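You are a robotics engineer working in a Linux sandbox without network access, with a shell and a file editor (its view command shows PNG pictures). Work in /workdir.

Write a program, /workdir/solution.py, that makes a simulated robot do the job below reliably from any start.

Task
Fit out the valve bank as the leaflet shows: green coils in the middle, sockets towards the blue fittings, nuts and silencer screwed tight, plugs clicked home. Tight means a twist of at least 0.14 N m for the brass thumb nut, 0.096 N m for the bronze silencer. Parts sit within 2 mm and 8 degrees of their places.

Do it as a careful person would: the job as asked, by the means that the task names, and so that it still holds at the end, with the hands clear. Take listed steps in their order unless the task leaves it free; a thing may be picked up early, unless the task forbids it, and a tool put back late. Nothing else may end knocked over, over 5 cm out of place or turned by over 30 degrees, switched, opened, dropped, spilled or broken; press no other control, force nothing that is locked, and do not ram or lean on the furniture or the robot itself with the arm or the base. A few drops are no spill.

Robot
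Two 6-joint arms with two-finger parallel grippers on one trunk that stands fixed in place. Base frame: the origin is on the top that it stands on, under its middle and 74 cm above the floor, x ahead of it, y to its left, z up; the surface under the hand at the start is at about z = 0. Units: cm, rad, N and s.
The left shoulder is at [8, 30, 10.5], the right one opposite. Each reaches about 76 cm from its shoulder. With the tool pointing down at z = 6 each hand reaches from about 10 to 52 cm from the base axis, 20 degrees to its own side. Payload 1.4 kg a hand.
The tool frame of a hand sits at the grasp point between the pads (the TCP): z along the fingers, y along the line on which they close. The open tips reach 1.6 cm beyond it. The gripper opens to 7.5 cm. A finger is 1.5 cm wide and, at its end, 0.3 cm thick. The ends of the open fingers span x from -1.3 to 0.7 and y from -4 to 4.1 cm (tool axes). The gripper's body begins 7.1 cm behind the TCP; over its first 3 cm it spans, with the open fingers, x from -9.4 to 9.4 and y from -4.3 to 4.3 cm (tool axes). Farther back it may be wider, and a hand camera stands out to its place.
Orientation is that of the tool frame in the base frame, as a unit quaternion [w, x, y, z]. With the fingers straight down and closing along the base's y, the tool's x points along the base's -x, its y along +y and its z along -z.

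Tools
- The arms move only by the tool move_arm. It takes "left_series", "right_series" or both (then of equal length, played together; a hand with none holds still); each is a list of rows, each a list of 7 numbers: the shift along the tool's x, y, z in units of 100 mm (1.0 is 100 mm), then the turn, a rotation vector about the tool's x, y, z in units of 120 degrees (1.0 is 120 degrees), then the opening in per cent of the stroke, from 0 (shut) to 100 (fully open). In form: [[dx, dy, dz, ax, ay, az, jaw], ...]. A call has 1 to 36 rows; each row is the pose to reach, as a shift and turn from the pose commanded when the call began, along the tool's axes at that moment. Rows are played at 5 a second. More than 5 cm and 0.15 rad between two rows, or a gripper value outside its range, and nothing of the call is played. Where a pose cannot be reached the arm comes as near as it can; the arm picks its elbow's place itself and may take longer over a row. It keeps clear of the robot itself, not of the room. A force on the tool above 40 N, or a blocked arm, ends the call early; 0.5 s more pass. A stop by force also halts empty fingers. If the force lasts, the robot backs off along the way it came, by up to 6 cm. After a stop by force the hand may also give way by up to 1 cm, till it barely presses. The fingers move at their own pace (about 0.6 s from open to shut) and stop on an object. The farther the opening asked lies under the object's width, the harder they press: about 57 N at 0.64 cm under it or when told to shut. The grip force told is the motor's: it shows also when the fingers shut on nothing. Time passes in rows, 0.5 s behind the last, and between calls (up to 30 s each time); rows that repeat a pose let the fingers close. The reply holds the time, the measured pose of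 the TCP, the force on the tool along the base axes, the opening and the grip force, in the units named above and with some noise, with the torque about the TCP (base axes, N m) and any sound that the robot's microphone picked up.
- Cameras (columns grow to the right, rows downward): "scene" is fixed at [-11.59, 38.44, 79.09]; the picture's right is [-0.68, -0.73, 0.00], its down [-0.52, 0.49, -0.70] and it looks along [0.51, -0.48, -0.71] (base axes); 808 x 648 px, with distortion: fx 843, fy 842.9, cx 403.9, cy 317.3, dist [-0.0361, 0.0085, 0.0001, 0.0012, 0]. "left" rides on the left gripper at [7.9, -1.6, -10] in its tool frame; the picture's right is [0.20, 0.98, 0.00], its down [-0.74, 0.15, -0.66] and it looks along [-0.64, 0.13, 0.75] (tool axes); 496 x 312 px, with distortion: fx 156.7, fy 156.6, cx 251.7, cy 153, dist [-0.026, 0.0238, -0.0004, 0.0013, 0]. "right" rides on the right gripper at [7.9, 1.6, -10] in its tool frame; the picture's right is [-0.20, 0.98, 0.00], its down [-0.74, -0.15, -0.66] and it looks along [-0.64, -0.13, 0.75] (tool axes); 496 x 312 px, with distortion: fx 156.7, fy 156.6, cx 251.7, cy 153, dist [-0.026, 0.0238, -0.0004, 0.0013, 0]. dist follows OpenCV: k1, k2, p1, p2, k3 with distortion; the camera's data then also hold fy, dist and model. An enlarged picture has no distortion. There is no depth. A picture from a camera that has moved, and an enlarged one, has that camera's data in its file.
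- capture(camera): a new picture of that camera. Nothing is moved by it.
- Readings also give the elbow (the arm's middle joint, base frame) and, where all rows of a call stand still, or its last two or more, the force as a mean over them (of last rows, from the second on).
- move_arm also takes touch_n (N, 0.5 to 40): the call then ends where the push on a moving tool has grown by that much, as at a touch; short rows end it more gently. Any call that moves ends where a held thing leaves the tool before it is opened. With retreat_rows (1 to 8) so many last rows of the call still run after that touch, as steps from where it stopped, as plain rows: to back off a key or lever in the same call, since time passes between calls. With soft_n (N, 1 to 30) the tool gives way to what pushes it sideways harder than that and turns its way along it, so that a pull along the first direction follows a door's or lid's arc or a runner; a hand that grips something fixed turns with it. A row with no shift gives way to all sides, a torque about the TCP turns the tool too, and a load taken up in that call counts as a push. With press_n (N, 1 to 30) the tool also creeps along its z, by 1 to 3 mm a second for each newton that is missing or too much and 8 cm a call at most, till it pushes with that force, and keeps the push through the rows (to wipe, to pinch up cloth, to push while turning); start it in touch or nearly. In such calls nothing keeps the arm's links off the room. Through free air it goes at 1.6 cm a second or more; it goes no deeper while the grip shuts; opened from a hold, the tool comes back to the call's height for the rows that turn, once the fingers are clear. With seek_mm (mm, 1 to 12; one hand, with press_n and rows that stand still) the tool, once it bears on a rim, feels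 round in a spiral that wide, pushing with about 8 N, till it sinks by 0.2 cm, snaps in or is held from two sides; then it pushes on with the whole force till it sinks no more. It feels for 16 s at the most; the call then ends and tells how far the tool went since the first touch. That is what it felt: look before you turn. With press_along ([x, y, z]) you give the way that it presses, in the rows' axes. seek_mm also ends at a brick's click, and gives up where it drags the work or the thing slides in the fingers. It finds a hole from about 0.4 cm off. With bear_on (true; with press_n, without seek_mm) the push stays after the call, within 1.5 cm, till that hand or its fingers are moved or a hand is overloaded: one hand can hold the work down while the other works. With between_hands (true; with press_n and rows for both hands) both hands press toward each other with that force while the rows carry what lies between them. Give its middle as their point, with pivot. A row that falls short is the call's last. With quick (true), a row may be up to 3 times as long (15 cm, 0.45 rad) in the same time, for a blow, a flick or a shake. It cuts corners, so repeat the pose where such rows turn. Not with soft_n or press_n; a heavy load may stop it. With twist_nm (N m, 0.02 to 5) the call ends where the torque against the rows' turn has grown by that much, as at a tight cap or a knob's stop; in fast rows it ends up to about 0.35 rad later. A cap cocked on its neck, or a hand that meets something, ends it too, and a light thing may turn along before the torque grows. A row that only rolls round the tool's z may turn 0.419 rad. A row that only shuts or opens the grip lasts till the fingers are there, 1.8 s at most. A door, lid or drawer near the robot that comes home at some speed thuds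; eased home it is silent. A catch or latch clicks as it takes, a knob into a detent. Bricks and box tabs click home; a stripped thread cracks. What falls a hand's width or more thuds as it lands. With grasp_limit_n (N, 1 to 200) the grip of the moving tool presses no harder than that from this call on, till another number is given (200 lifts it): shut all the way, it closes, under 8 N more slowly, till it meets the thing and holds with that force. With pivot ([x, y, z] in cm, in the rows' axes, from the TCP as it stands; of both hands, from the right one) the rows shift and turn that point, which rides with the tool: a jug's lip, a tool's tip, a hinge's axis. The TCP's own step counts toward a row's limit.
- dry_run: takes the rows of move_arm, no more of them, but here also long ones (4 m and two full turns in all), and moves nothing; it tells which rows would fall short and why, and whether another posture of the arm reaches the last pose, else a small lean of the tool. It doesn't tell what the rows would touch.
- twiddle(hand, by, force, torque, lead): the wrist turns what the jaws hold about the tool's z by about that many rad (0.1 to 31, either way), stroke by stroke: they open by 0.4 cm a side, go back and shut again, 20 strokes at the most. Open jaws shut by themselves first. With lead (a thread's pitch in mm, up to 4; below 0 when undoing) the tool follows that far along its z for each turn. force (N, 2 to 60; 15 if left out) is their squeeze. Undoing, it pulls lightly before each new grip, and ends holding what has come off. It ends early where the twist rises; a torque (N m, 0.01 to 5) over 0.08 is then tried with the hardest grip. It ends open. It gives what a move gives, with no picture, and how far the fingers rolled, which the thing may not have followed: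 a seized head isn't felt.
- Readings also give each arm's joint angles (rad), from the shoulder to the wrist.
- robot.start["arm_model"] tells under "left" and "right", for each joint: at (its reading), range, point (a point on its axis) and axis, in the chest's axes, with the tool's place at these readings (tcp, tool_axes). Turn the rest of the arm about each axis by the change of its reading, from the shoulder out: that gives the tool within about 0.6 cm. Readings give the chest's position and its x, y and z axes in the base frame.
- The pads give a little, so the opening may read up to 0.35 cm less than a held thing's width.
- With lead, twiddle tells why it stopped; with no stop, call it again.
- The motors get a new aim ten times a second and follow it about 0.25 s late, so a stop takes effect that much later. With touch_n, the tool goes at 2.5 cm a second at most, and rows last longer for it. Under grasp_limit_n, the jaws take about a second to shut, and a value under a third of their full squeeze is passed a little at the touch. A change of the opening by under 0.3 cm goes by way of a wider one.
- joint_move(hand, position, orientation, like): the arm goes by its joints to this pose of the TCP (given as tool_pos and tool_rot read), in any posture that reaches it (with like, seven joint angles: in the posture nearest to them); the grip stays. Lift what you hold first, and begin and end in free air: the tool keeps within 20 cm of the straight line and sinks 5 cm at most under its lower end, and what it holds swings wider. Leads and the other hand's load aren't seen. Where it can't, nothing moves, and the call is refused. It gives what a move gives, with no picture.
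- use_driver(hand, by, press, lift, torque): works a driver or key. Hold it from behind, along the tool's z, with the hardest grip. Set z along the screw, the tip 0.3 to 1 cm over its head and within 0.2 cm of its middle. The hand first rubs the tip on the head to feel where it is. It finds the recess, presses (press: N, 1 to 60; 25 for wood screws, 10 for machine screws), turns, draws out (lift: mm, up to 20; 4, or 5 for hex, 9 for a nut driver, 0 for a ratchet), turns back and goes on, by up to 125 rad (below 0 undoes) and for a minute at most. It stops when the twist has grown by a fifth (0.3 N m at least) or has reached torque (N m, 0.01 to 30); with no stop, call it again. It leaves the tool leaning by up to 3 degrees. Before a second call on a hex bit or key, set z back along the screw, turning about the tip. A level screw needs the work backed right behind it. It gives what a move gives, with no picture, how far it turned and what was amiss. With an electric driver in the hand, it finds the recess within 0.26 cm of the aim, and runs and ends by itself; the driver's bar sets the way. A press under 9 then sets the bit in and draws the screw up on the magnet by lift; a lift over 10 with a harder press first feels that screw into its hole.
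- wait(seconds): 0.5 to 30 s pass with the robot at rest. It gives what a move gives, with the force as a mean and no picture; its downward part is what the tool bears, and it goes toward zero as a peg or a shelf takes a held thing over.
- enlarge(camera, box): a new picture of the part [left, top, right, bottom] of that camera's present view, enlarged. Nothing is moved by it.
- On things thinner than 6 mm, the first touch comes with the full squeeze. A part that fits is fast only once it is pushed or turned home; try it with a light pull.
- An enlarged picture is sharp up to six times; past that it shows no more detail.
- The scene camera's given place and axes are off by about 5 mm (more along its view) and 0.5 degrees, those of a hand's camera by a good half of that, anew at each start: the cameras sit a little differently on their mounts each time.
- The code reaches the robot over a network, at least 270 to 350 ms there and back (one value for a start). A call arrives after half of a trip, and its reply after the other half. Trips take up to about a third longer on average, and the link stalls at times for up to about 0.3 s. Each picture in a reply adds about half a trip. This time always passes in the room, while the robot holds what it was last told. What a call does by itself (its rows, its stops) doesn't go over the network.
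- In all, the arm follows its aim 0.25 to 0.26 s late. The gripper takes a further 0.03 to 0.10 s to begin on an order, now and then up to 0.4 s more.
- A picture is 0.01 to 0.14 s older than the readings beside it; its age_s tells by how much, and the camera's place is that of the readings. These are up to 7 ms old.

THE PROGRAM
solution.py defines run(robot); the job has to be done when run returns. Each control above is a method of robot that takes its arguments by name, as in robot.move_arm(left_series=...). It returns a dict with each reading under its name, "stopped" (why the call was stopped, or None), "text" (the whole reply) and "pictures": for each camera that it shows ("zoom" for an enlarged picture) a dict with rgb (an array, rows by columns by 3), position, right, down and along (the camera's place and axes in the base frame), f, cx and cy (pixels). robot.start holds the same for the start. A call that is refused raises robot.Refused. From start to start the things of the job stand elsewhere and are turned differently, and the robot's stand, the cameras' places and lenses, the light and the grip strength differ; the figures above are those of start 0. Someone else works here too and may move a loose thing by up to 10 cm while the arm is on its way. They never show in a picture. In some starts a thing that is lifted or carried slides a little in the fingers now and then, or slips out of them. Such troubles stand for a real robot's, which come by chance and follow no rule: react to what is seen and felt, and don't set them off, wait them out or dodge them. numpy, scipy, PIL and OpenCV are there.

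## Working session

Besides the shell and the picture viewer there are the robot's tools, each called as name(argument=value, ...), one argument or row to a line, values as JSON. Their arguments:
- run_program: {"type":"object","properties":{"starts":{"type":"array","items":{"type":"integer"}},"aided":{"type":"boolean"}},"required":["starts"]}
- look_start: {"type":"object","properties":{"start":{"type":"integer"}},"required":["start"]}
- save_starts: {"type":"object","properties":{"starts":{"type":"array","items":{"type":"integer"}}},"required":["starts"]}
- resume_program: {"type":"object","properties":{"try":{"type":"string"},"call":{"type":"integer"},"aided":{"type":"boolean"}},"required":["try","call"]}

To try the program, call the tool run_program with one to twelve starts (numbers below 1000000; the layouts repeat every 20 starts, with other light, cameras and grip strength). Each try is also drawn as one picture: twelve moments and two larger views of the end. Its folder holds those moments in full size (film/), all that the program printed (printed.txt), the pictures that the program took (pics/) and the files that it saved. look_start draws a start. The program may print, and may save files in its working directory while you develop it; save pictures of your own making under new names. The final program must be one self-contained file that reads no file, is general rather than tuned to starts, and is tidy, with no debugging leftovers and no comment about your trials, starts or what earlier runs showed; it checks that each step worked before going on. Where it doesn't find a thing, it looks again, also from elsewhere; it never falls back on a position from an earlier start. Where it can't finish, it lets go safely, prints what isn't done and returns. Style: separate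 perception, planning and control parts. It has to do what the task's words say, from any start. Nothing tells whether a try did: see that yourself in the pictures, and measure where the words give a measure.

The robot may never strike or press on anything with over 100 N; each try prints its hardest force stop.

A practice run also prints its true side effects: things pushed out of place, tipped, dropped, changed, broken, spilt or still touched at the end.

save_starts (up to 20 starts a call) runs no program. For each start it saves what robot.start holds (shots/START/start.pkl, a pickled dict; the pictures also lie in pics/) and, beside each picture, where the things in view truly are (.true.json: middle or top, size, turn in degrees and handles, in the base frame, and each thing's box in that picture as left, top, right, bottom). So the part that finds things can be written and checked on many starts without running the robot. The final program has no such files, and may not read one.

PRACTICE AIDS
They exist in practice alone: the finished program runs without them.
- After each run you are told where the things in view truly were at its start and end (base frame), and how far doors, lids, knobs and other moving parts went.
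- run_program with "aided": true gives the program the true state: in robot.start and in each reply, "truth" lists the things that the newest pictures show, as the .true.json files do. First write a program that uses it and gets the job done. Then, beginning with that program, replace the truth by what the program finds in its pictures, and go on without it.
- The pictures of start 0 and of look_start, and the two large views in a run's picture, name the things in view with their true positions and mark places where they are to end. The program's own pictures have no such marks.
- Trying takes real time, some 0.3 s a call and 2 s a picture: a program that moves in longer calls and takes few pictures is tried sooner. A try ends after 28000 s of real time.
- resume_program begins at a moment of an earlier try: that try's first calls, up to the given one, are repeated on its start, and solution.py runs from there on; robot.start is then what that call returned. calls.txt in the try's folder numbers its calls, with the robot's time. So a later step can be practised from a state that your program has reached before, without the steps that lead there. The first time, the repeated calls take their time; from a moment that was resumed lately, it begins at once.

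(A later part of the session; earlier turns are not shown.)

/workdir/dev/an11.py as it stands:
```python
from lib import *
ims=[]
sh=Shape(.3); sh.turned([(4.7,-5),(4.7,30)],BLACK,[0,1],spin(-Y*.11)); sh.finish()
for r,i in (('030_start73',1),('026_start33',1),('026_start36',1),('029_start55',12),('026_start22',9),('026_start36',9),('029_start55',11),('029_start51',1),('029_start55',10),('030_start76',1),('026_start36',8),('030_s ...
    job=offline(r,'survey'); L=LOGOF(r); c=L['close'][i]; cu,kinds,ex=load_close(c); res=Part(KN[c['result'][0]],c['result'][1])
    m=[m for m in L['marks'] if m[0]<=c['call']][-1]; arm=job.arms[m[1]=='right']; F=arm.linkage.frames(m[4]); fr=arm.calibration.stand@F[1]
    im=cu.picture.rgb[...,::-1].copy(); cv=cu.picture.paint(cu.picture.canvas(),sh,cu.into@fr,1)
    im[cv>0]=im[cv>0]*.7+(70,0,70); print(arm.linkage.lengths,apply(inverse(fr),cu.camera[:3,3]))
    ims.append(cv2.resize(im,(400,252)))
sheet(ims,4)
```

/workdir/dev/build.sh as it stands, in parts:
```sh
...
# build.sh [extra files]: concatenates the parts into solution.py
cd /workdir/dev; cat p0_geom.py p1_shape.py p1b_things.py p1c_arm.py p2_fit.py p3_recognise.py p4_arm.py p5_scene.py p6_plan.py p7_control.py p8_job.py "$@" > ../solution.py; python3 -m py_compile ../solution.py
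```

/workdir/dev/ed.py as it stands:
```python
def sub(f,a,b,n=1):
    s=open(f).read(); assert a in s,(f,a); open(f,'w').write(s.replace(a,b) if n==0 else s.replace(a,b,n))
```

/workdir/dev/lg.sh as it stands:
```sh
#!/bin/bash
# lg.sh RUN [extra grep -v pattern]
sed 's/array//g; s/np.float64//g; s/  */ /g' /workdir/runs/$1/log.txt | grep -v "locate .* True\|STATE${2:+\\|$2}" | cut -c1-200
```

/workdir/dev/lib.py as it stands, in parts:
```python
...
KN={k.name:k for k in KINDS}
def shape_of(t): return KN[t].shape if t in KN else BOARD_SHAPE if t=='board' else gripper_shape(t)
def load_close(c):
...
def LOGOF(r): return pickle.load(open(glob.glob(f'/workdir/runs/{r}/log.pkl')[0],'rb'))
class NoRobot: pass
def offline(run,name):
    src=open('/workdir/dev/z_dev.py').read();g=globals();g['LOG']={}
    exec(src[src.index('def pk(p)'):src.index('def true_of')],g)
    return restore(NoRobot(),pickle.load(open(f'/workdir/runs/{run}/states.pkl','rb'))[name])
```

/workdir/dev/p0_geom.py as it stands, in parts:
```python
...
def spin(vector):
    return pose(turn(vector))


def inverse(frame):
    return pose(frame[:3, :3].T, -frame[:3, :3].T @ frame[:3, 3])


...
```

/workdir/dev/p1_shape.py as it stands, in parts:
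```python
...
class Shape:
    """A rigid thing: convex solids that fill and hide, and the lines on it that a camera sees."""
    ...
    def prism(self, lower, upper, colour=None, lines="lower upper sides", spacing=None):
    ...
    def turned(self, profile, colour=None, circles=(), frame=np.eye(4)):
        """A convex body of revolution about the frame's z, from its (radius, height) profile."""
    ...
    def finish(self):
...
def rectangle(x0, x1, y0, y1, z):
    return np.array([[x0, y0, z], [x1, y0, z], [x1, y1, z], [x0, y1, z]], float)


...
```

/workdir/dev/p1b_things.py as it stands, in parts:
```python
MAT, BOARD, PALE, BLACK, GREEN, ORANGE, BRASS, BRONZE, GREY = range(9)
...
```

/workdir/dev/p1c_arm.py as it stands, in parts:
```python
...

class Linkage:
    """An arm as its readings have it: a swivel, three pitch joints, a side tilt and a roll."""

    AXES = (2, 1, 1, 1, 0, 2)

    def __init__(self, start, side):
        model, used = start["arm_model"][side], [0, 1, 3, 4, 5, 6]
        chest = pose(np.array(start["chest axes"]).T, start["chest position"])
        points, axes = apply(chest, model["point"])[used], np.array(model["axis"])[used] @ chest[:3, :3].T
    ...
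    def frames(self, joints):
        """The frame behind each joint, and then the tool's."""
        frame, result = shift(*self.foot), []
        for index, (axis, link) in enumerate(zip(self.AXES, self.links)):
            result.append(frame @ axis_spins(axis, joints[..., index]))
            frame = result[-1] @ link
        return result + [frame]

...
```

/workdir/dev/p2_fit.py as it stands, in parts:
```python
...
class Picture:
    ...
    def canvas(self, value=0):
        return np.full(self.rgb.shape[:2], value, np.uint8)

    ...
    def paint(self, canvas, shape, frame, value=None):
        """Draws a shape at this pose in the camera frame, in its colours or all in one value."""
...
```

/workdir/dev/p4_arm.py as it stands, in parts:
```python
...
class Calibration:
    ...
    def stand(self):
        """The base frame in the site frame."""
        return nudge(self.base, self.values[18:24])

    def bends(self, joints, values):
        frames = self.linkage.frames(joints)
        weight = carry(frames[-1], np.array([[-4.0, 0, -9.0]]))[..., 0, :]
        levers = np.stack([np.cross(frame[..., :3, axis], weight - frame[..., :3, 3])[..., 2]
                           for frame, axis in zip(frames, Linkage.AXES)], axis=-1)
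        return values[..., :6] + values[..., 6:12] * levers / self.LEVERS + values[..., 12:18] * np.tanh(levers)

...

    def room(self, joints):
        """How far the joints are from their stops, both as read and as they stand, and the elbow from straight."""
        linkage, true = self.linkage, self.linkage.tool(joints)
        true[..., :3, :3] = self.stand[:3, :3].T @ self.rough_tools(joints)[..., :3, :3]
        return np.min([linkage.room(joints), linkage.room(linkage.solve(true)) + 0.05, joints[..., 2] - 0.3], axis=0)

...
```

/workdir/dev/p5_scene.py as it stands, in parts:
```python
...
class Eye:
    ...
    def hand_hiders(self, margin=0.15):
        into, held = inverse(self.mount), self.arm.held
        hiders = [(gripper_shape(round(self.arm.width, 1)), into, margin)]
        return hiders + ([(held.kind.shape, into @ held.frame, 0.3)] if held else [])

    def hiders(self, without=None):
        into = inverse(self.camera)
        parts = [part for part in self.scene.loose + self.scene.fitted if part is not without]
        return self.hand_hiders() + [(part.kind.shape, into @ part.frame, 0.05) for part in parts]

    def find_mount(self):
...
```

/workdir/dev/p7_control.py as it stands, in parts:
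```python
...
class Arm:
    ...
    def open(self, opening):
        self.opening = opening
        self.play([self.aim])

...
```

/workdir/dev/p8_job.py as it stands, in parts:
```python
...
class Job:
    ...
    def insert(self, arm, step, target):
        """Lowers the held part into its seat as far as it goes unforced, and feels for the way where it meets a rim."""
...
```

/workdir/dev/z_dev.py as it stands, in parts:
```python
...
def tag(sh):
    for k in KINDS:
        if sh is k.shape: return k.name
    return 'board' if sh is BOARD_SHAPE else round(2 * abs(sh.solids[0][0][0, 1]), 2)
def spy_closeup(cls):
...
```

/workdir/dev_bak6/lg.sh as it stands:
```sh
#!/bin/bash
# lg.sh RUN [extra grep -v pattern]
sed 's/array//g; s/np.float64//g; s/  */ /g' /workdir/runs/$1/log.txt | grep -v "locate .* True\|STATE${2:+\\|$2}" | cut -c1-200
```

View /workdir/v/a.png

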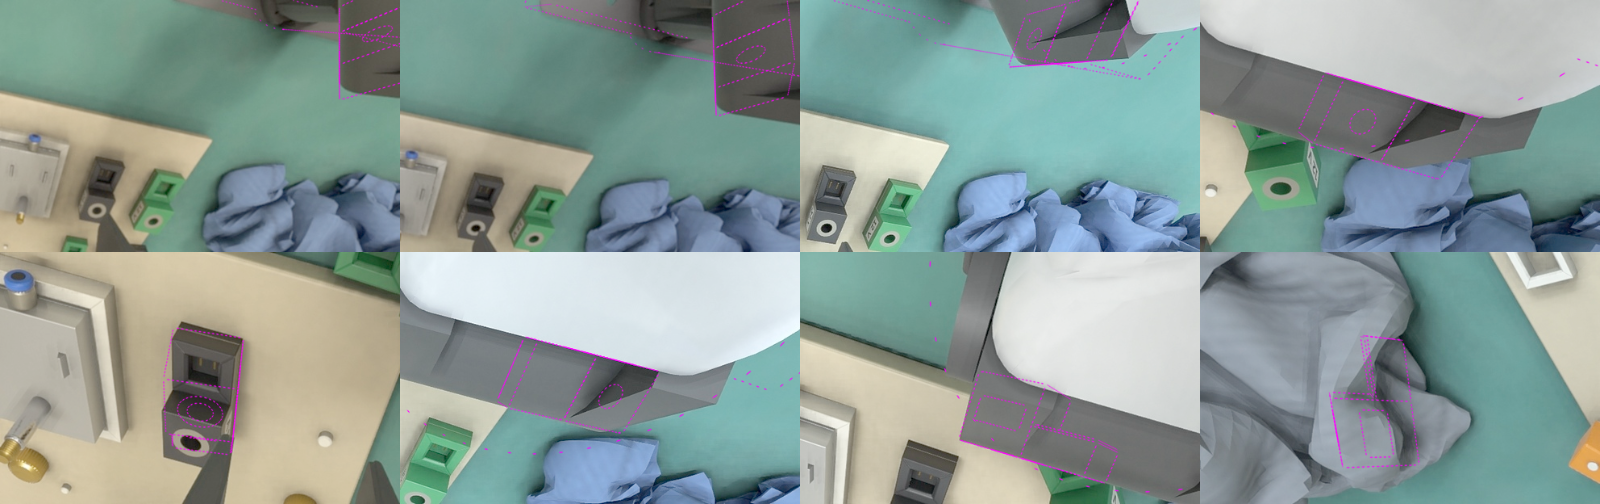

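```bash
cd /workdir/dev; sed -i 's/^class NoRobot: pass/class NoRobot: Refused=KeyError/' lib.py; python3 an11.py
```

```text
[ 2.   26.4  25.22  7.39] [16.09 -8.74 14.35]
[ 2.   26.41 25.22  7.41] [15.76 -9.28 14.86]
[ 2.   26.4  25.22  7.4 ] [12.24 -6.92 14.06]
[ 2.   26.4  25.23  7.4 ] [ 6.17 -2.64 13.39]
[ 2.   26.41 25.22  7.4 ] [ 9.73 -7.34 10.37]
[ 2.   26.4  25.22  7.4 ] [ 6.33 -2.23 12.97]
[ 2.   26.4  25.23  7.4 ] [ 6.17 -2.64 13.39]
[ 2.   26.41 25.23  7.4 ] [16.8  -8.77 17.08]
[ 2.   26.4  25.23  7.4 ] [ 6.18 -2.64 13.4 ]
[ 2.   26.4  25.23  7.4 ] [11.95 -7.04 13.42]
[ 2.   26.4  25.22  7.4 ] [14.04  0.5  18.85]
[ 2.   26.4  25.22  7.4 ] [16.18 -9.72 15.46]
```

View /workdir/v/a.png

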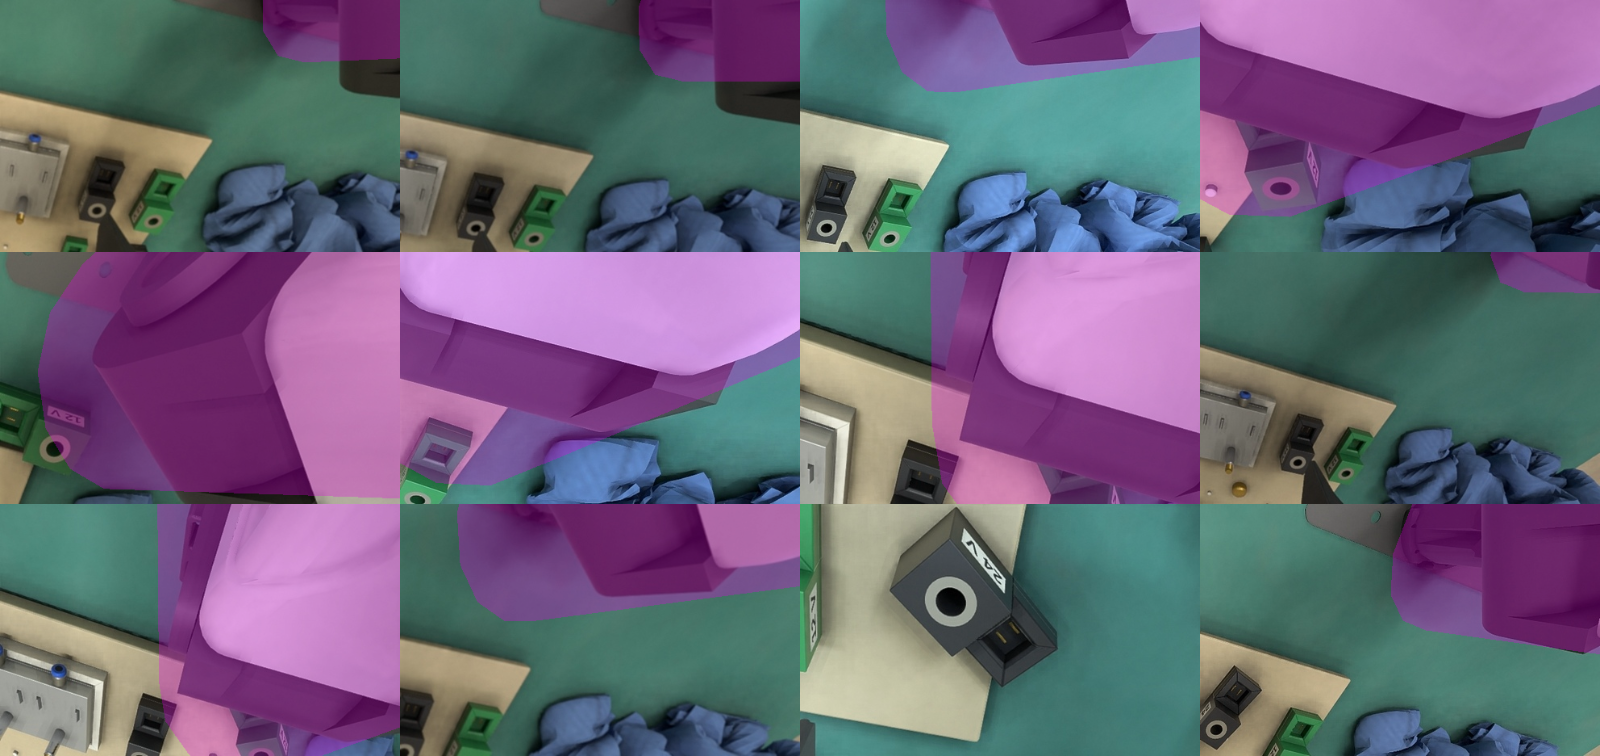

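```bash
cd /workdir/runs; grep -l "left the tool\|leaves the tool\|slip" */log.txt | head -30; grep -h "  > " */log.txt | sed 's/.*| \(.*\) |.*/\1/' | sed 's/[0-9.]\+/N/g' | sort | uniq -c | sort -rn | head -20
```

```text
022_start8/log.txt
029_start54/log.txt
029_start55/log.txt
030_start60/log.txt
030_start68/log.txt
    261 
    134 stopped in row N (right hand): the torque grew by the amount asked
    112 stopped in row N (left hand): the torque grew by the amount asked
     56 stopped in row N (right hand): it sank and bears again, or is held from two sides
     47 stopped None
     24 stopped in row N (left hand): it sank and bears again, or is held from two sides
      7 stopped in row N (left hand): the held thing left the tool
      3 stopped the arm has no room for the strokes
      2 stopped the jaws are shut, and hold nothing
      1 stopped the grip shut on nothing
      1 stopped stopped in row N (right hand): the torque grew by the amount asked; the commanded pose is now the measured one
      1 stopped in row N (left hand): the arm was blocked (arm near the other arm)
```

```bash
cd /workdir/dev; for r in 029_start54 029_start55; do ./lg.sh $r | sed -n '/survey missing/,/DONE coil 1/p' | cut -c1-170; echo; done
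```

```text
42 65 survey missing [0, 0, 0, 0, 0] leaflet [22.4 -3.4] ['bla [-0. 19. 3.] 0 e0.1', 'gre [-0. 25. 3.] 0 e0.1', 'gre [11. 19. 3.] 0 e0.1', 'plu [14. -6. 3.] 0 e0.1', 'plu
42 65 route [-0.48 18.53 3.06] cost 0.18 left cpu 0.0
42 65 route [ 9.65 24.61 3.06] cost 0.44 left cpu 0.0
46 75 Closeup 13 black coil 2 [-0.54 18.52 3.08] tilt 0 [0.52 0.84] ('moved', ([-0.07, -0.01, 0.02]), ([0.29, 0.17, 0.15]))
46 75 route [-0.54 18.52 3.08] cost -0.12 left cpu 0.0
53 86 HeldCloseup 14 black coil 2 [1.37 0.01 1.08] tilt 180 [0.68 0.75] ('moved', ([0.02, 0.01, 0. ]), ([-0.25, 0.16, 0.23]))
53 86 # picked left black coil [-0.54 18.52 3.08] lean 0 w 2.97 est [-0.56 18.53 5.76] err [-0.06 0.03 0.16] tilt 0 yaw -90.0
54 89 > move_arm {} | stopped in row 7 (left hand): the held thing left the tool | 
55 90 !! coil 1: the left arm did not get there: stopped in row 7 (left hand): the held thing left the tool; the commanded pose is now the measured one
59 93 Closeup 15 black coil 2 [ 1.13 17.32 3.42] tilt 16 [0.59 0.82] 
59 93 # recovered; missing [0, 0, 0, 0, 0]
59 93 route [ 9.65 24.61 3.06] cost 0.44 left cpu 0.0
59 93 route [ 1.13 17.32 3.42] cost 0.40 left cpu 0.0
62 101 Closeup 16 black coil 2 [ 1.17 17.39 3.45] tilt 15 [0.78 0.8 ] ('moved', ([0.04, 0.07, 0.03]), ([-0.91, -0.04, -0.36]))
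62 101 route [ 1.17 17.39 3.45] cost 0.10 left cpu 0.0
67 109 HeldCloseup 17 black coil 2 [ 0.22 -1.51 1.85] tilt 165 [0.79 0.8 ] ('moved', ([-0.02, 0. , -0.02]), ([0.55, 0.17, 0.45]))
67 109 # picked left black coil [ 1.17 17.39 3.45] lean 0 w 3.37 est [ 1.15 17.42 6.06] err [0.05 0.12 0.16] tilt 14 yaw -85.0
71 114 HeldCloseup 18 black coil 2 [ 0.21 -1.52 1.86] tilt 165 [0.78 0.78] ('moved', ([-0., -0., 0.]), ([-0.04, -0.02, -0.1 ]))
71 114 height 4.70 est [ 0.06 10.42 10.17] err [0.06 0.02 0.07] tilt 1 yaw -90.0
74 122 # lined [ 1.73 10.4 3.99] lean 15 est [ 0.16 10.51 9.54] err [0.06 0.01 0.04] tilt 0 yaw -90.0
82 131 HeldCloseup 19 black coil 2 [ 0.21 -1.52 1.86] tilt 165 [0.78 0.74] ('moved', ([-0.01, -0. , 0.01]), ([ 0.17, 0.22, -0.09]))
82 131 height 0.09 est [ 0.17 10.43 5.57] err [-0.03 0.03 0.07] tilt 1 yaw -90.0
82 131 # inserted coil 1 est [ 0.17 10.43 5.57] err [-0.03 0.03 0.07] tilt 1 yaw -90.0
87 136 SeatCloseup 20 black coil 2 [ 0.17 10.43 5.56] tilt 1 [0.78 0.76] ('moved', ([-0.04, 0.03, 0.08]), ([0.83, 0.27, 0.07]))
87 136 # DONE coil 1 (([ 0.2, 10.4, 5.5]), 0, -90.0)

46 81 survey missing [0, 0, 0, 0, 0] leaflet [23. 0.8] ['gre [-5. 27. 3.] 0 e0.1', 'gre [11. 19. 3.] 0 e0.1', 'plu [ 4. -16. 3.] 1 e0.1', 'nut [ 8. -6. 2.] 0 e0.1', 'nut 
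46 81 route [ 9.43 24.9 3.06] cost 0.18 left cpu 0.0
46 81 route [-8.11 30.37 2.23] cost 41.90 left cpu 2.5
50 95 Closeup 17 black coil 2 [ 9.42 24.81 3.04] tilt 1 [0.4 0.81] ('moved', ([-0. , -0.09, -0.02]), ([-0.17, 0.71, -0.59]))
50 95 route [ 9.42 24.81 3.04] cost -0.12 left cpu 0.0
55 103 HeldCloseup 18 black coil 2 [ 1.27 -0. 0.98] tilt 180 [0.51 0.78] ('moved', ([ 0.03, -0. , -0.07]), ([ 0.11, -0.31, -0.22]))
55 103 # picked left black coil [ 9.42 24.81 3.04] lean 1 w 2.93 est [ 9.49 24.79 5.62] err [ 0.09 -0.01 0.02] tilt 1 yaw 33.0
56 108 > move_arm {} | stopped in row 14 (left hand): the held thing left the tool | 
57 110 !! coil 1: the left arm did not get there: stopped in row 14 (left hand): the held thing left the tool; the commanded pose is now the measured one
61 113 Closeup 19 black coil 2 [-0.52 18.53 3.1 ] tilt 0 [0.5 0.78] 
62 113 Closeup 20 black coil 2 [ 4.81 18.83 3.05] tilt 90 [0.71 0.7 ] 
62 113 # recovered; missing [0, 0, 0, 0, 0]
62 113 route [-0.52 18.53 3.1 ] cost 0.73 left cpu 0.0
62 113 route [ 4.81 18.83 3.05] cost 41.38 left cpu 2.1
65 122 Closeup 21 black coil 2 [-0.53 18.51 3.09] tilt 0 [0.65 0.85] ('moved', ([-0.01, -0.02, -0. ]), ([ 0.21, -0.27, 0.93]))
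65 122 route [-0.53 18.51 3.09] cost 0.42 left cpu 0.0
70 130 HeldCloseup 22 black coil 2 [1.37 0.01 1.1 ] tilt 179 [0.71 0.72] ('moved', ([ 0.02, 0.01, -0.01]), ([-0.7 , -0.41, -0.1 ]))
70 130 # picked left black coil [-0.53 18.51 3.09] lean 0 w 2.95 est [-0.56 18.53 5.65] err [-0.06 0.03 0.05] tilt 0 yaw -90.0
71 135 > move_arm {} | stopped in row 9 (left hand): the held thing left the tool | 
72 136 !! coil 1: the left arm did not get there: stopped in row 9 (left hand): the held thing left the tool; the commanded pose is now the measured one
76 139 Closeup 23 black coil 2 [ 5.29 14.17 4.65] tilt 32 [0.77 0.72] 
76 139 # recovered; missing [0, 0, 0, 0, 0]
76 139 route [ 4.81 18.83 3.05] cost 3.57 left cpu 2.1
76 139 route [ 5.29 14.17 4.65] cost 4.64 right cpu 2.3
79 153 Closeup 24 black coil 2 [ 4.83 18.9 2.96] tilt 90 [0.73 0.73] ('moved', ([ 0.02, 0.07, -0.09]), ([0.22, 0.36, 0.13]))
79 153 route [ 4.83 18.9 2.96] cost 3.27 left cpu 0.0
84 161 HeldCloseup 25 black coil 2 [1.53 0.04 0.27] tilt 91 [0.82 0.52] ('moved', ([-0.03, 0.04, -0.03]), ([-0.93, -0.74, 0.09]))
84 161 # picked left black coil [ 4.83 18.9 2.96] lean 15 w 2.96 est [ 4.69 19.03 5.62] err [-0.01 0.23 -0.08] tilt 90 yaw -8.0
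89 173 HeldCloseup 26 black coil 2 [1.63 0.06 0.19] tilt 92 [0.76 0.64] ('moved', ([ 0.1 , 0.02, -0.08]), ([-0.8 , 1.31, 0.17]))
89 173 height 1.18 est [-12.22 5.44 2.71] err [-0.02 -0.06 0.11] tilt 91 yaw -116.0
90 178 # lined [-14.15 6.35 1.48] lean 16 est [-12.3 5.42 2.17] err [-0.1 0.02 0.07] tilt 92 yaw -73.0
93 182 # set down [-14.15 6.35 1.48] tilt 90
93 182 route [ 5.29 14.17 4.65] cost 0.41 left cpu 0.0
93 182 route [-12.41 5.32 1.59] cost 2.20 right cpu 2.0
96 192 Closeup 27 black coil 1 [ 8.27 15.6 4.53] tilt 85 [0.3 0.69] ('moved', ([ 2.98, 1.43, -0.12]), ([ 31.75, 60.55, -127.95]))
96 192 route [ 8.27 15.6 4.53] cost 19.70 left cpu 2.1
99 203 Closeup 28 black coil 2 [ 8.53 15.5 3.02] tilt 0 [0.71 0.78] ('moved', ([ 0.26, -0.1 , -1.51]), ([-69.83, 49.3 , -28.75]))
99 203 route [ 8.53 15.5 3.02] cost 0.39 left cpu 0.0
102 212 Closeup 29 black coil 2 [ 5.72 16.39 3.04] tilt 91 [0.69 0.7 ] ('moved', ([-2.81, 0.9 , 0.02]), ([ -38.76, -121.27, -126.42]))
102 212 route [ 5.72 16.39 3.04] cost 16.72 left cpu 0.0
105 223 Closeup 30 black coil 2 [ 5.71 16.36 3.02] tilt 90 [0.72 0.81] ('moved', ([-0. , -0.03, -0.02]), ([ 0.42, -0.55, -0.61]))
105 223 route [ 5.71 16.36 3.02] cost 10.94 left cpu 0.0
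112 235 HeldCloseup 31 black coil 2 [1.07 1.47 0.64] tilt 75 [0.8 0.78] ('moved', ([ 0.07, -0.04, -0.06]), ([ 0.34, 0.49, -0.21]))
112 235 # picked left black coil [ 5.71 16.36 3.02] lean 15 w 3.35 est [ 5.68 16.22 5.72] err [-0.02 -0.08 0.02] tilt 90 yaw -12.0
116 243 HeldCloseup 32 black coil 1 [1.04 1.51 0.82] tilt 77 [0.21 0.8 ] ('moved', ([-0.03, 0.03, 0.17]), ([-0.29, -2.28, -0.09]))
116 243 height 0.93 est [-11.93 -0.62 2.47] err [-0.03 -0.02 0.07] tilt 87 yaw 120.0
120 247 HeldCloseup 33 black coil 1 [1.03 1.51 0.82] tilt 77 [0.22 0.82] ('moved', ([-0.01, 0. , 0.01]), ([-0.15, -0.29, 0.07]))
120 247 height 0.68 est [-11.93 -0.55 2.16] err [-0.03 -0.05 0.06] tilt 89 yaw 120.0
120 247 # lined [-13.75 0.35 1.48] lean 13 est [-11.93 -0.55 2.16] err [-0.03 -0.05 0.06] tilt 89 yaw 120.0
123 254 # set down [-13.75 0.35 1.48] tilt 90
123 254 route [-12.41 5.32 1.59] cost 2.32 right cpu 2.2
123 254 route [-11.93 -0.63 1.54] cost 2.48 right cpu 1.9
127 271 Closeup 34 black coil 1 [-12.3 5.33 1.64] tilt 90 [0.13 0.72] ('moved', ([0.11, 0.01, 0.05]), ([ 0. , 0. , -0.05]))
127 271 route [-12.3 5.33 1.64] cost 2.01 right cpu 0.0
132 279 HeldCloseup 35 black coil 1 [-0.89 -1.49 1.53] tilt 137 [0.05 0.79] ('moved', ([-0.05, 0.02, -0.02]), ([ 0.44, 1.6 , -0.23]))
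132 279 # picked right black coil [-12.3 5.33 1.64] lean 45 w 3.36 est [-12.67 4.91 3.85] err [-0.17 -0.19 0.15] tilt 89 yaw 74.0
136 287 HeldCloseup 36 black coil 1 [-1.01 -1.57 1.74] tilt 137 [-0.11 0.82] ('moved', ([-0.12, -0.07, 0.21]), ([0.67, 0.22, 1.2 ]))
136 287 height 0.73 est [-17.29 -16.63 2.25] err [ 0.01 -0.03 -0.05] tilt 3 yaw -166.0
142 297 HeldCloseup 37 black coil 1 [-1.03 -1.58 1.77] tilt 137 [-0.1 0.8] ('moved', ([-0.02, -0.01, 0.03]), ([ 0.26, -0.05, 0.3 ]))
142 297 height 0.75 est [-17.03 -16.77 2.25] err [ 0.07 0.03 -0.05] tilt 3 yaw -165.0
148 306 HeldCloseup 38 black coil 1 [-1.03 -1.58 1.77] tilt 137 [-0.08 0.81] ('moved', ([ 0., 0., -0.]), ([-0.03, -0.01, -0.02]))
148 306 height 0.72 est [-17.07 -16.8 2.21] err [ 0.13 -0. -0.09] tilt 3 yaw -165.0
151 315 # lined [-16.31 -18.16 0. ] lean 43 est [-17.03 -16.79 2.26] err [-0.03 0.01 -0.04] tilt 3 yaw -165.0
154 320 # set down [-16.31 -18.16 0. ] tilt 0
154 320 route [-11.93 -0.63 1.54] cost 2.08 right cpu 1.9
154 320 route [-16.96 -16.63 1.55] cost 0.36 left cpu 0.0
158 338 Closeup 39 black coil 2 [-17.24 -16.74 1.58] tilt 0 [0.27 0.78] ('moved', ([-0.28, -0.11, 0.04]), ([ 0.15, -0.54, -0.49]))
158 338 route [-17.24 -16.74 1.58] cost 0.06 left cpu 0.0
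163 346 HeldCloseup 40 black coil 2 [0.03 1.51 1.88] tilt 179 [0.26 0.81] ('moved', ([ 0.06, -0. , 0.01]), ([ 0.03, -0.59, -0.37]))
163 346 # picked left black coil [-17.24 -16.74 1.58] lean 0 w 3.33 est [-17.26 -16.73 3.92] err [-0.16 -0.03 0.12] tilt 1 yaw -165.0
167 352 HeldCloseup 41 black coil 2 [0.05 1.5 1.86] tilt 180 [0.74 0.77] ('moved', ([ 0.02, -0.01, -0.02]), ([0.05, 0.22, 0.03]))
167 352 height 4.74 est [ 0.1 10.45 10.23] err [-0. -0.05 0.13] tilt 0 yaw -90.0
170 361 # lined [ 1.73 10.4 3.99] lean 0 est [ 0.08 10.33 9.77] err [-0.12 0.03 0.17] tilt 0 yaw -90.0
178 370 HeldCloseup 42 black coil 2 [0.03 1.51 1.87] tilt 180 [0.69 0.76] ('moved', ([-0.02, 0. , 0.02]), ([-0.12, 0.06, 0.16]))
178 370 height 0.13 est [ 0.19 10.33 5.62] err [-0.01 0.03 0.12] tilt 0 yaw -90.0
178 370 # inserted coil 1 est [ 0.19 10.33 5.62] err [-0.01 0.03 0.12] tilt 0 yaw -90.0
183 375 SeatCloseup 43 black coil 2 [ 0.18 10.34 5.59] tilt 1 [0.65 0.79] ('moved', ([-0.03, -0.06, 0.11]), ([ 0.1 , 0.58, -0.11]))
183 375 # DONE coil 1 (([ 0.2, 10.3, 5.5]), 0, -90.0)
```

```bash
cd /workdir/dev; cp -r /workdir/dev /workdir/dev_bak7 2>/dev/null; cat > /tmp/e1.py <<'E'
import sys; sys.path.insert(0,'/workdir/dev')
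from ed import sub
# --- the arm's own shoulder hides things
sub('p1c_arm.py','''class Linkage:''','''def shoulder_shapes():
    """The swivel and the upper arm, each in the frame behind its joint."""
    swivel, upper_arm = Shape(1.0), Shape(1.0)
    swivel.prism(rectangle(-3.5, 6.5, -5, 5, -10), rectangle(-3.5, 6.5, -5, 5, 4), BLACK, "")
    upper_arm.turned([(4.7, -5), (4.7, 30)], PALE, [], spin(-Y * 0.11))
    return swivel.finish(), upper_arm.finish()


SHOULDER_SHAPES = shoulder_shapes()


class Linkage:''')
sub('p5_scene.py','''        into = inverse(self.camera)
        parts = [part for part in self.scene.loose + self.scene.fitted if part is not without]
        return self.hand_hiders() + [(part.kind.shape, into @ part.frame, 0.05) for part in parts]
''','''        arm, into = self.arm, inverse(self.camera)
        links = [(shape, into @ arm.calibration.stand @ frame, 0.0)
                 for shape, frame in zip(SHOULDER_SHAPES, arm.linkage.frames(arm.joints))]
        parts = [part for part in self.scene.loose + self.scene.fitted if part is not without]
        return self.hand_hiders() + links + [(part.kind.shape, into @ part.frame, 0.05) for part in parts]
''')
sub('z_dev.py','''    return 'board' if''','''    if sh in SHOULDER_SHAPES: return 'link%d' % SHOULDER_SHAPES.index(sh)
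    return 'board' if''')
sub('lib.py','''def shape_of(t): return ''','''def shape_of(t): return SHOULDER_SHAPES[int(t[4])] if str(t)[:4]=='link' else ''')
E
python3 /tmp/e1.py
python3 - <<'E'
s=open('/workdir/dev/an11.py').read()
s=s.replace("cv=cu.picture.paint(cu.picture.canvas(),sh,cu.into@fr,1)","cv=cu.picture.paint(cu.picture.canvas(),sh,cu.into@fr,1); c2=cu.picture.paint(cu.picture.canvas(),SHOULDER_SHAPES[0],cu.into@arm.calibration.stand@F[0],1); im[c2>0]=im[c2>0]*.7+(0,70,70)")
open('/workdir/dev/an11.py','w').write(s)
E
python3 an11.py >/dev/null
```

```text
(no output)
```

View /workdir/v/a.png

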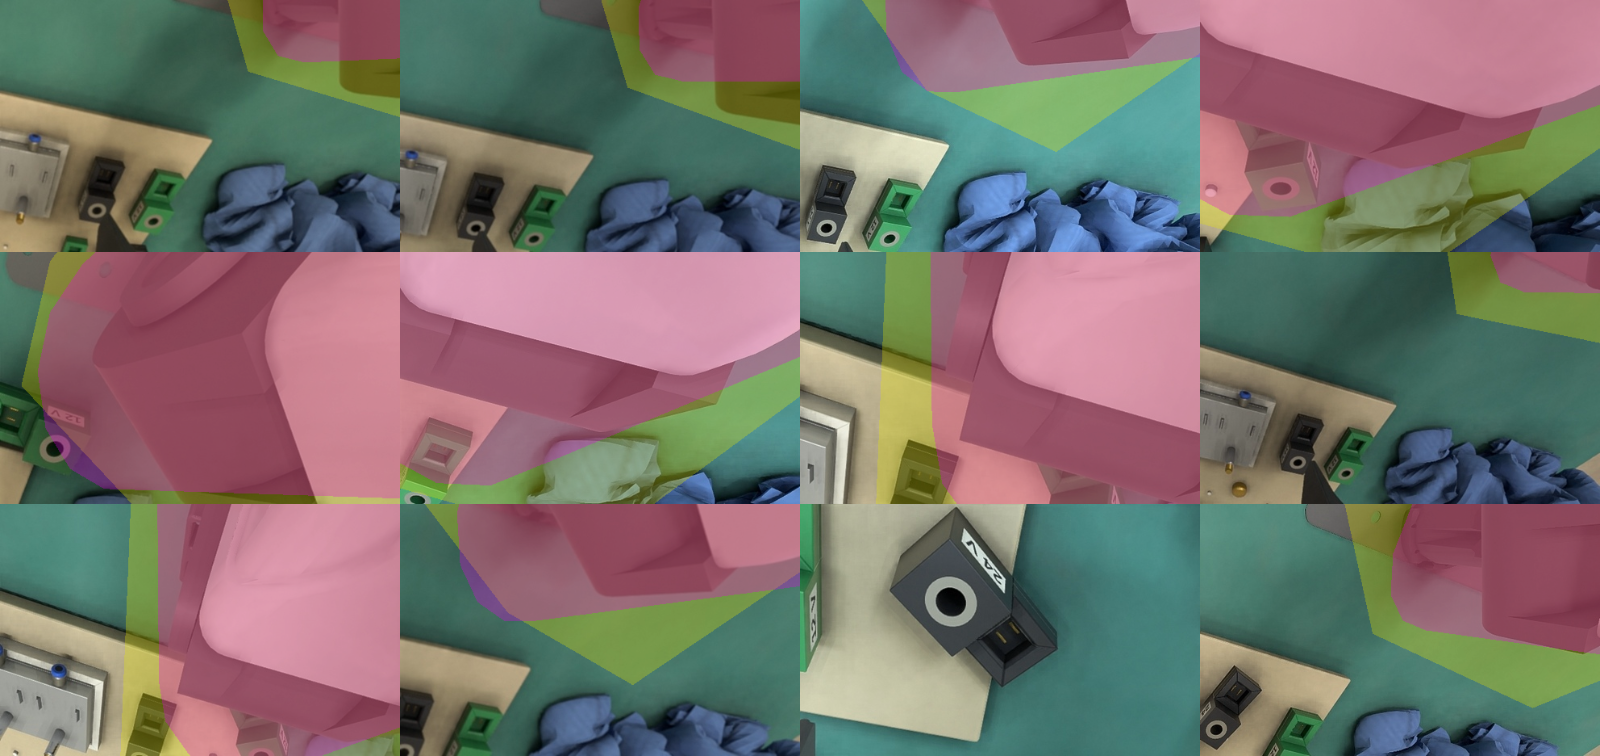

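```bash
cd /workdir/dev; cat > /tmp/e1.py <<'E'
import sys; sys.path.insert(0,'/workdir/dev')
from ed import sub
s=open('p1c_arm.py').read(); a=s.index('def shoulder_shapes'); b=s.index('class Linkage')
open('p1c_arm.py','w').write(s[:a]+'''def upper_arm_shape():
    """The upper arm with the dark bracket at its foot, in the frame behind the shoulder joint."""
    shape = Shape(1.0)
    shape.prism(rectangle(-4, 6.2, -3.8, 3.8, -2.5), rectangle(-4, 5.2, -3.8, 3.8, 8), BLACK, "")
    shape.turned([(4.4, -4), (4.4, 30)], PALE, [], spin(-Y * 0.11))
    return shape.finish()


UPPER_ARM_SHAPE = upper_arm_shape()


'''+s[b:])
sub('p5_scene.py','''        links = [(shape, into @ arm.calibration.stand @ frame, 0.0)
                 for shape, frame in zip(SHOULDER_SHAPES, arm.linkage.frames(arm.joints))]
''','''        upper_arm = UPPER_ARM_SHAPE, into @ arm.calibration.stand @ arm.linkage.frames(arm.joints)[1], 0.0
''')
sub('p5_scene.py','self.hand_hiders() + links + ','self.hand_hiders() + [upper_arm] + ')
sub('z_dev.py','''    if sh in SHOULDER_SHAPES: return 'link%d' % SHOULDER_SHAPES.index(sh)''','''    if sh is UPPER_ARM_SHAPE: return 'link' ''')
sub('lib.py','''SHOULDER_SHAPES[int(t[4])] if str(t)[:4]=='link' else ''','''UPPER_ARM_SHAPE if t=='link' else ''')
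s=open('an11.py').read()
s=s.replace("; c2=cu.picture.paint(cu.picture.canvas(),SHOULDER_SHAPES[0],cu.into@arm.calibration.stand@F[0],1); im[c2>0]=im[c2>0]*.7+(0,70,70)","").replace("canvas(),sh,","canvas(),UPPER_ARM_SHAPE,")
open('an11.py','w').write(s)
E
python3 /tmp/e1.py; python3 an11.py >/dev/null
```

```text
(no output)
```

View /workdir/v/a.png

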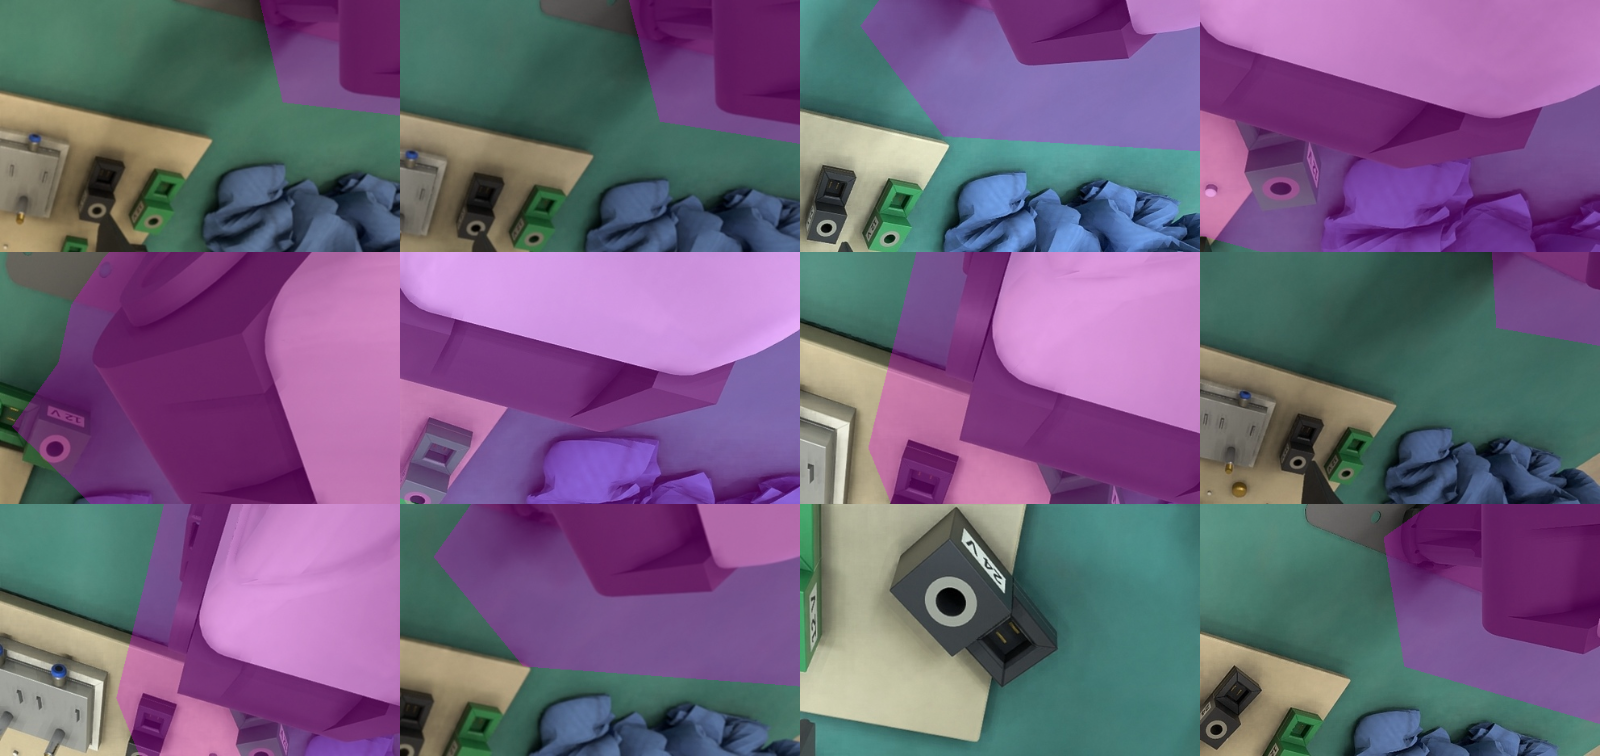

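```bash
cd /workdir/dev; cat > /tmp/e1.py <<'E'
import sys; sys.path.insert(0,'/workdir/dev')
from ed import sub
sub('p1c_arm.py','rectangle(-4, 6.2, -3.8, 3.8, -2.5), rectangle(-4, 5.2, -3.8, 3.8, 8)','rectangle(-3.5, 4.6, -3.6, 3.6, -2), rectangle(-3.5, 4.0, -3.6, 3.6, 7)')
sub('p4_arm.py','''    def room(self, joints):''','''    def upper_arm(self, joints):
        return self.stand @ self.linkage.frames(joints + self.bends(joints, self.values))[1]

    def room(self, joints):''')
sub('p5_scene.py','arm.calibration.stand @ arm.linkage.frames(arm.joints)[1]','arm.calibration.upper_arm(arm.joints)')
sub('an11.py','fr=arm.calibration.stand@F[1]','fr=arm.calibration.upper_arm(m[4])')
E
python3 /tmp/e1.py; python3 an11.py >/dev/null
```

```text
(no output)
```

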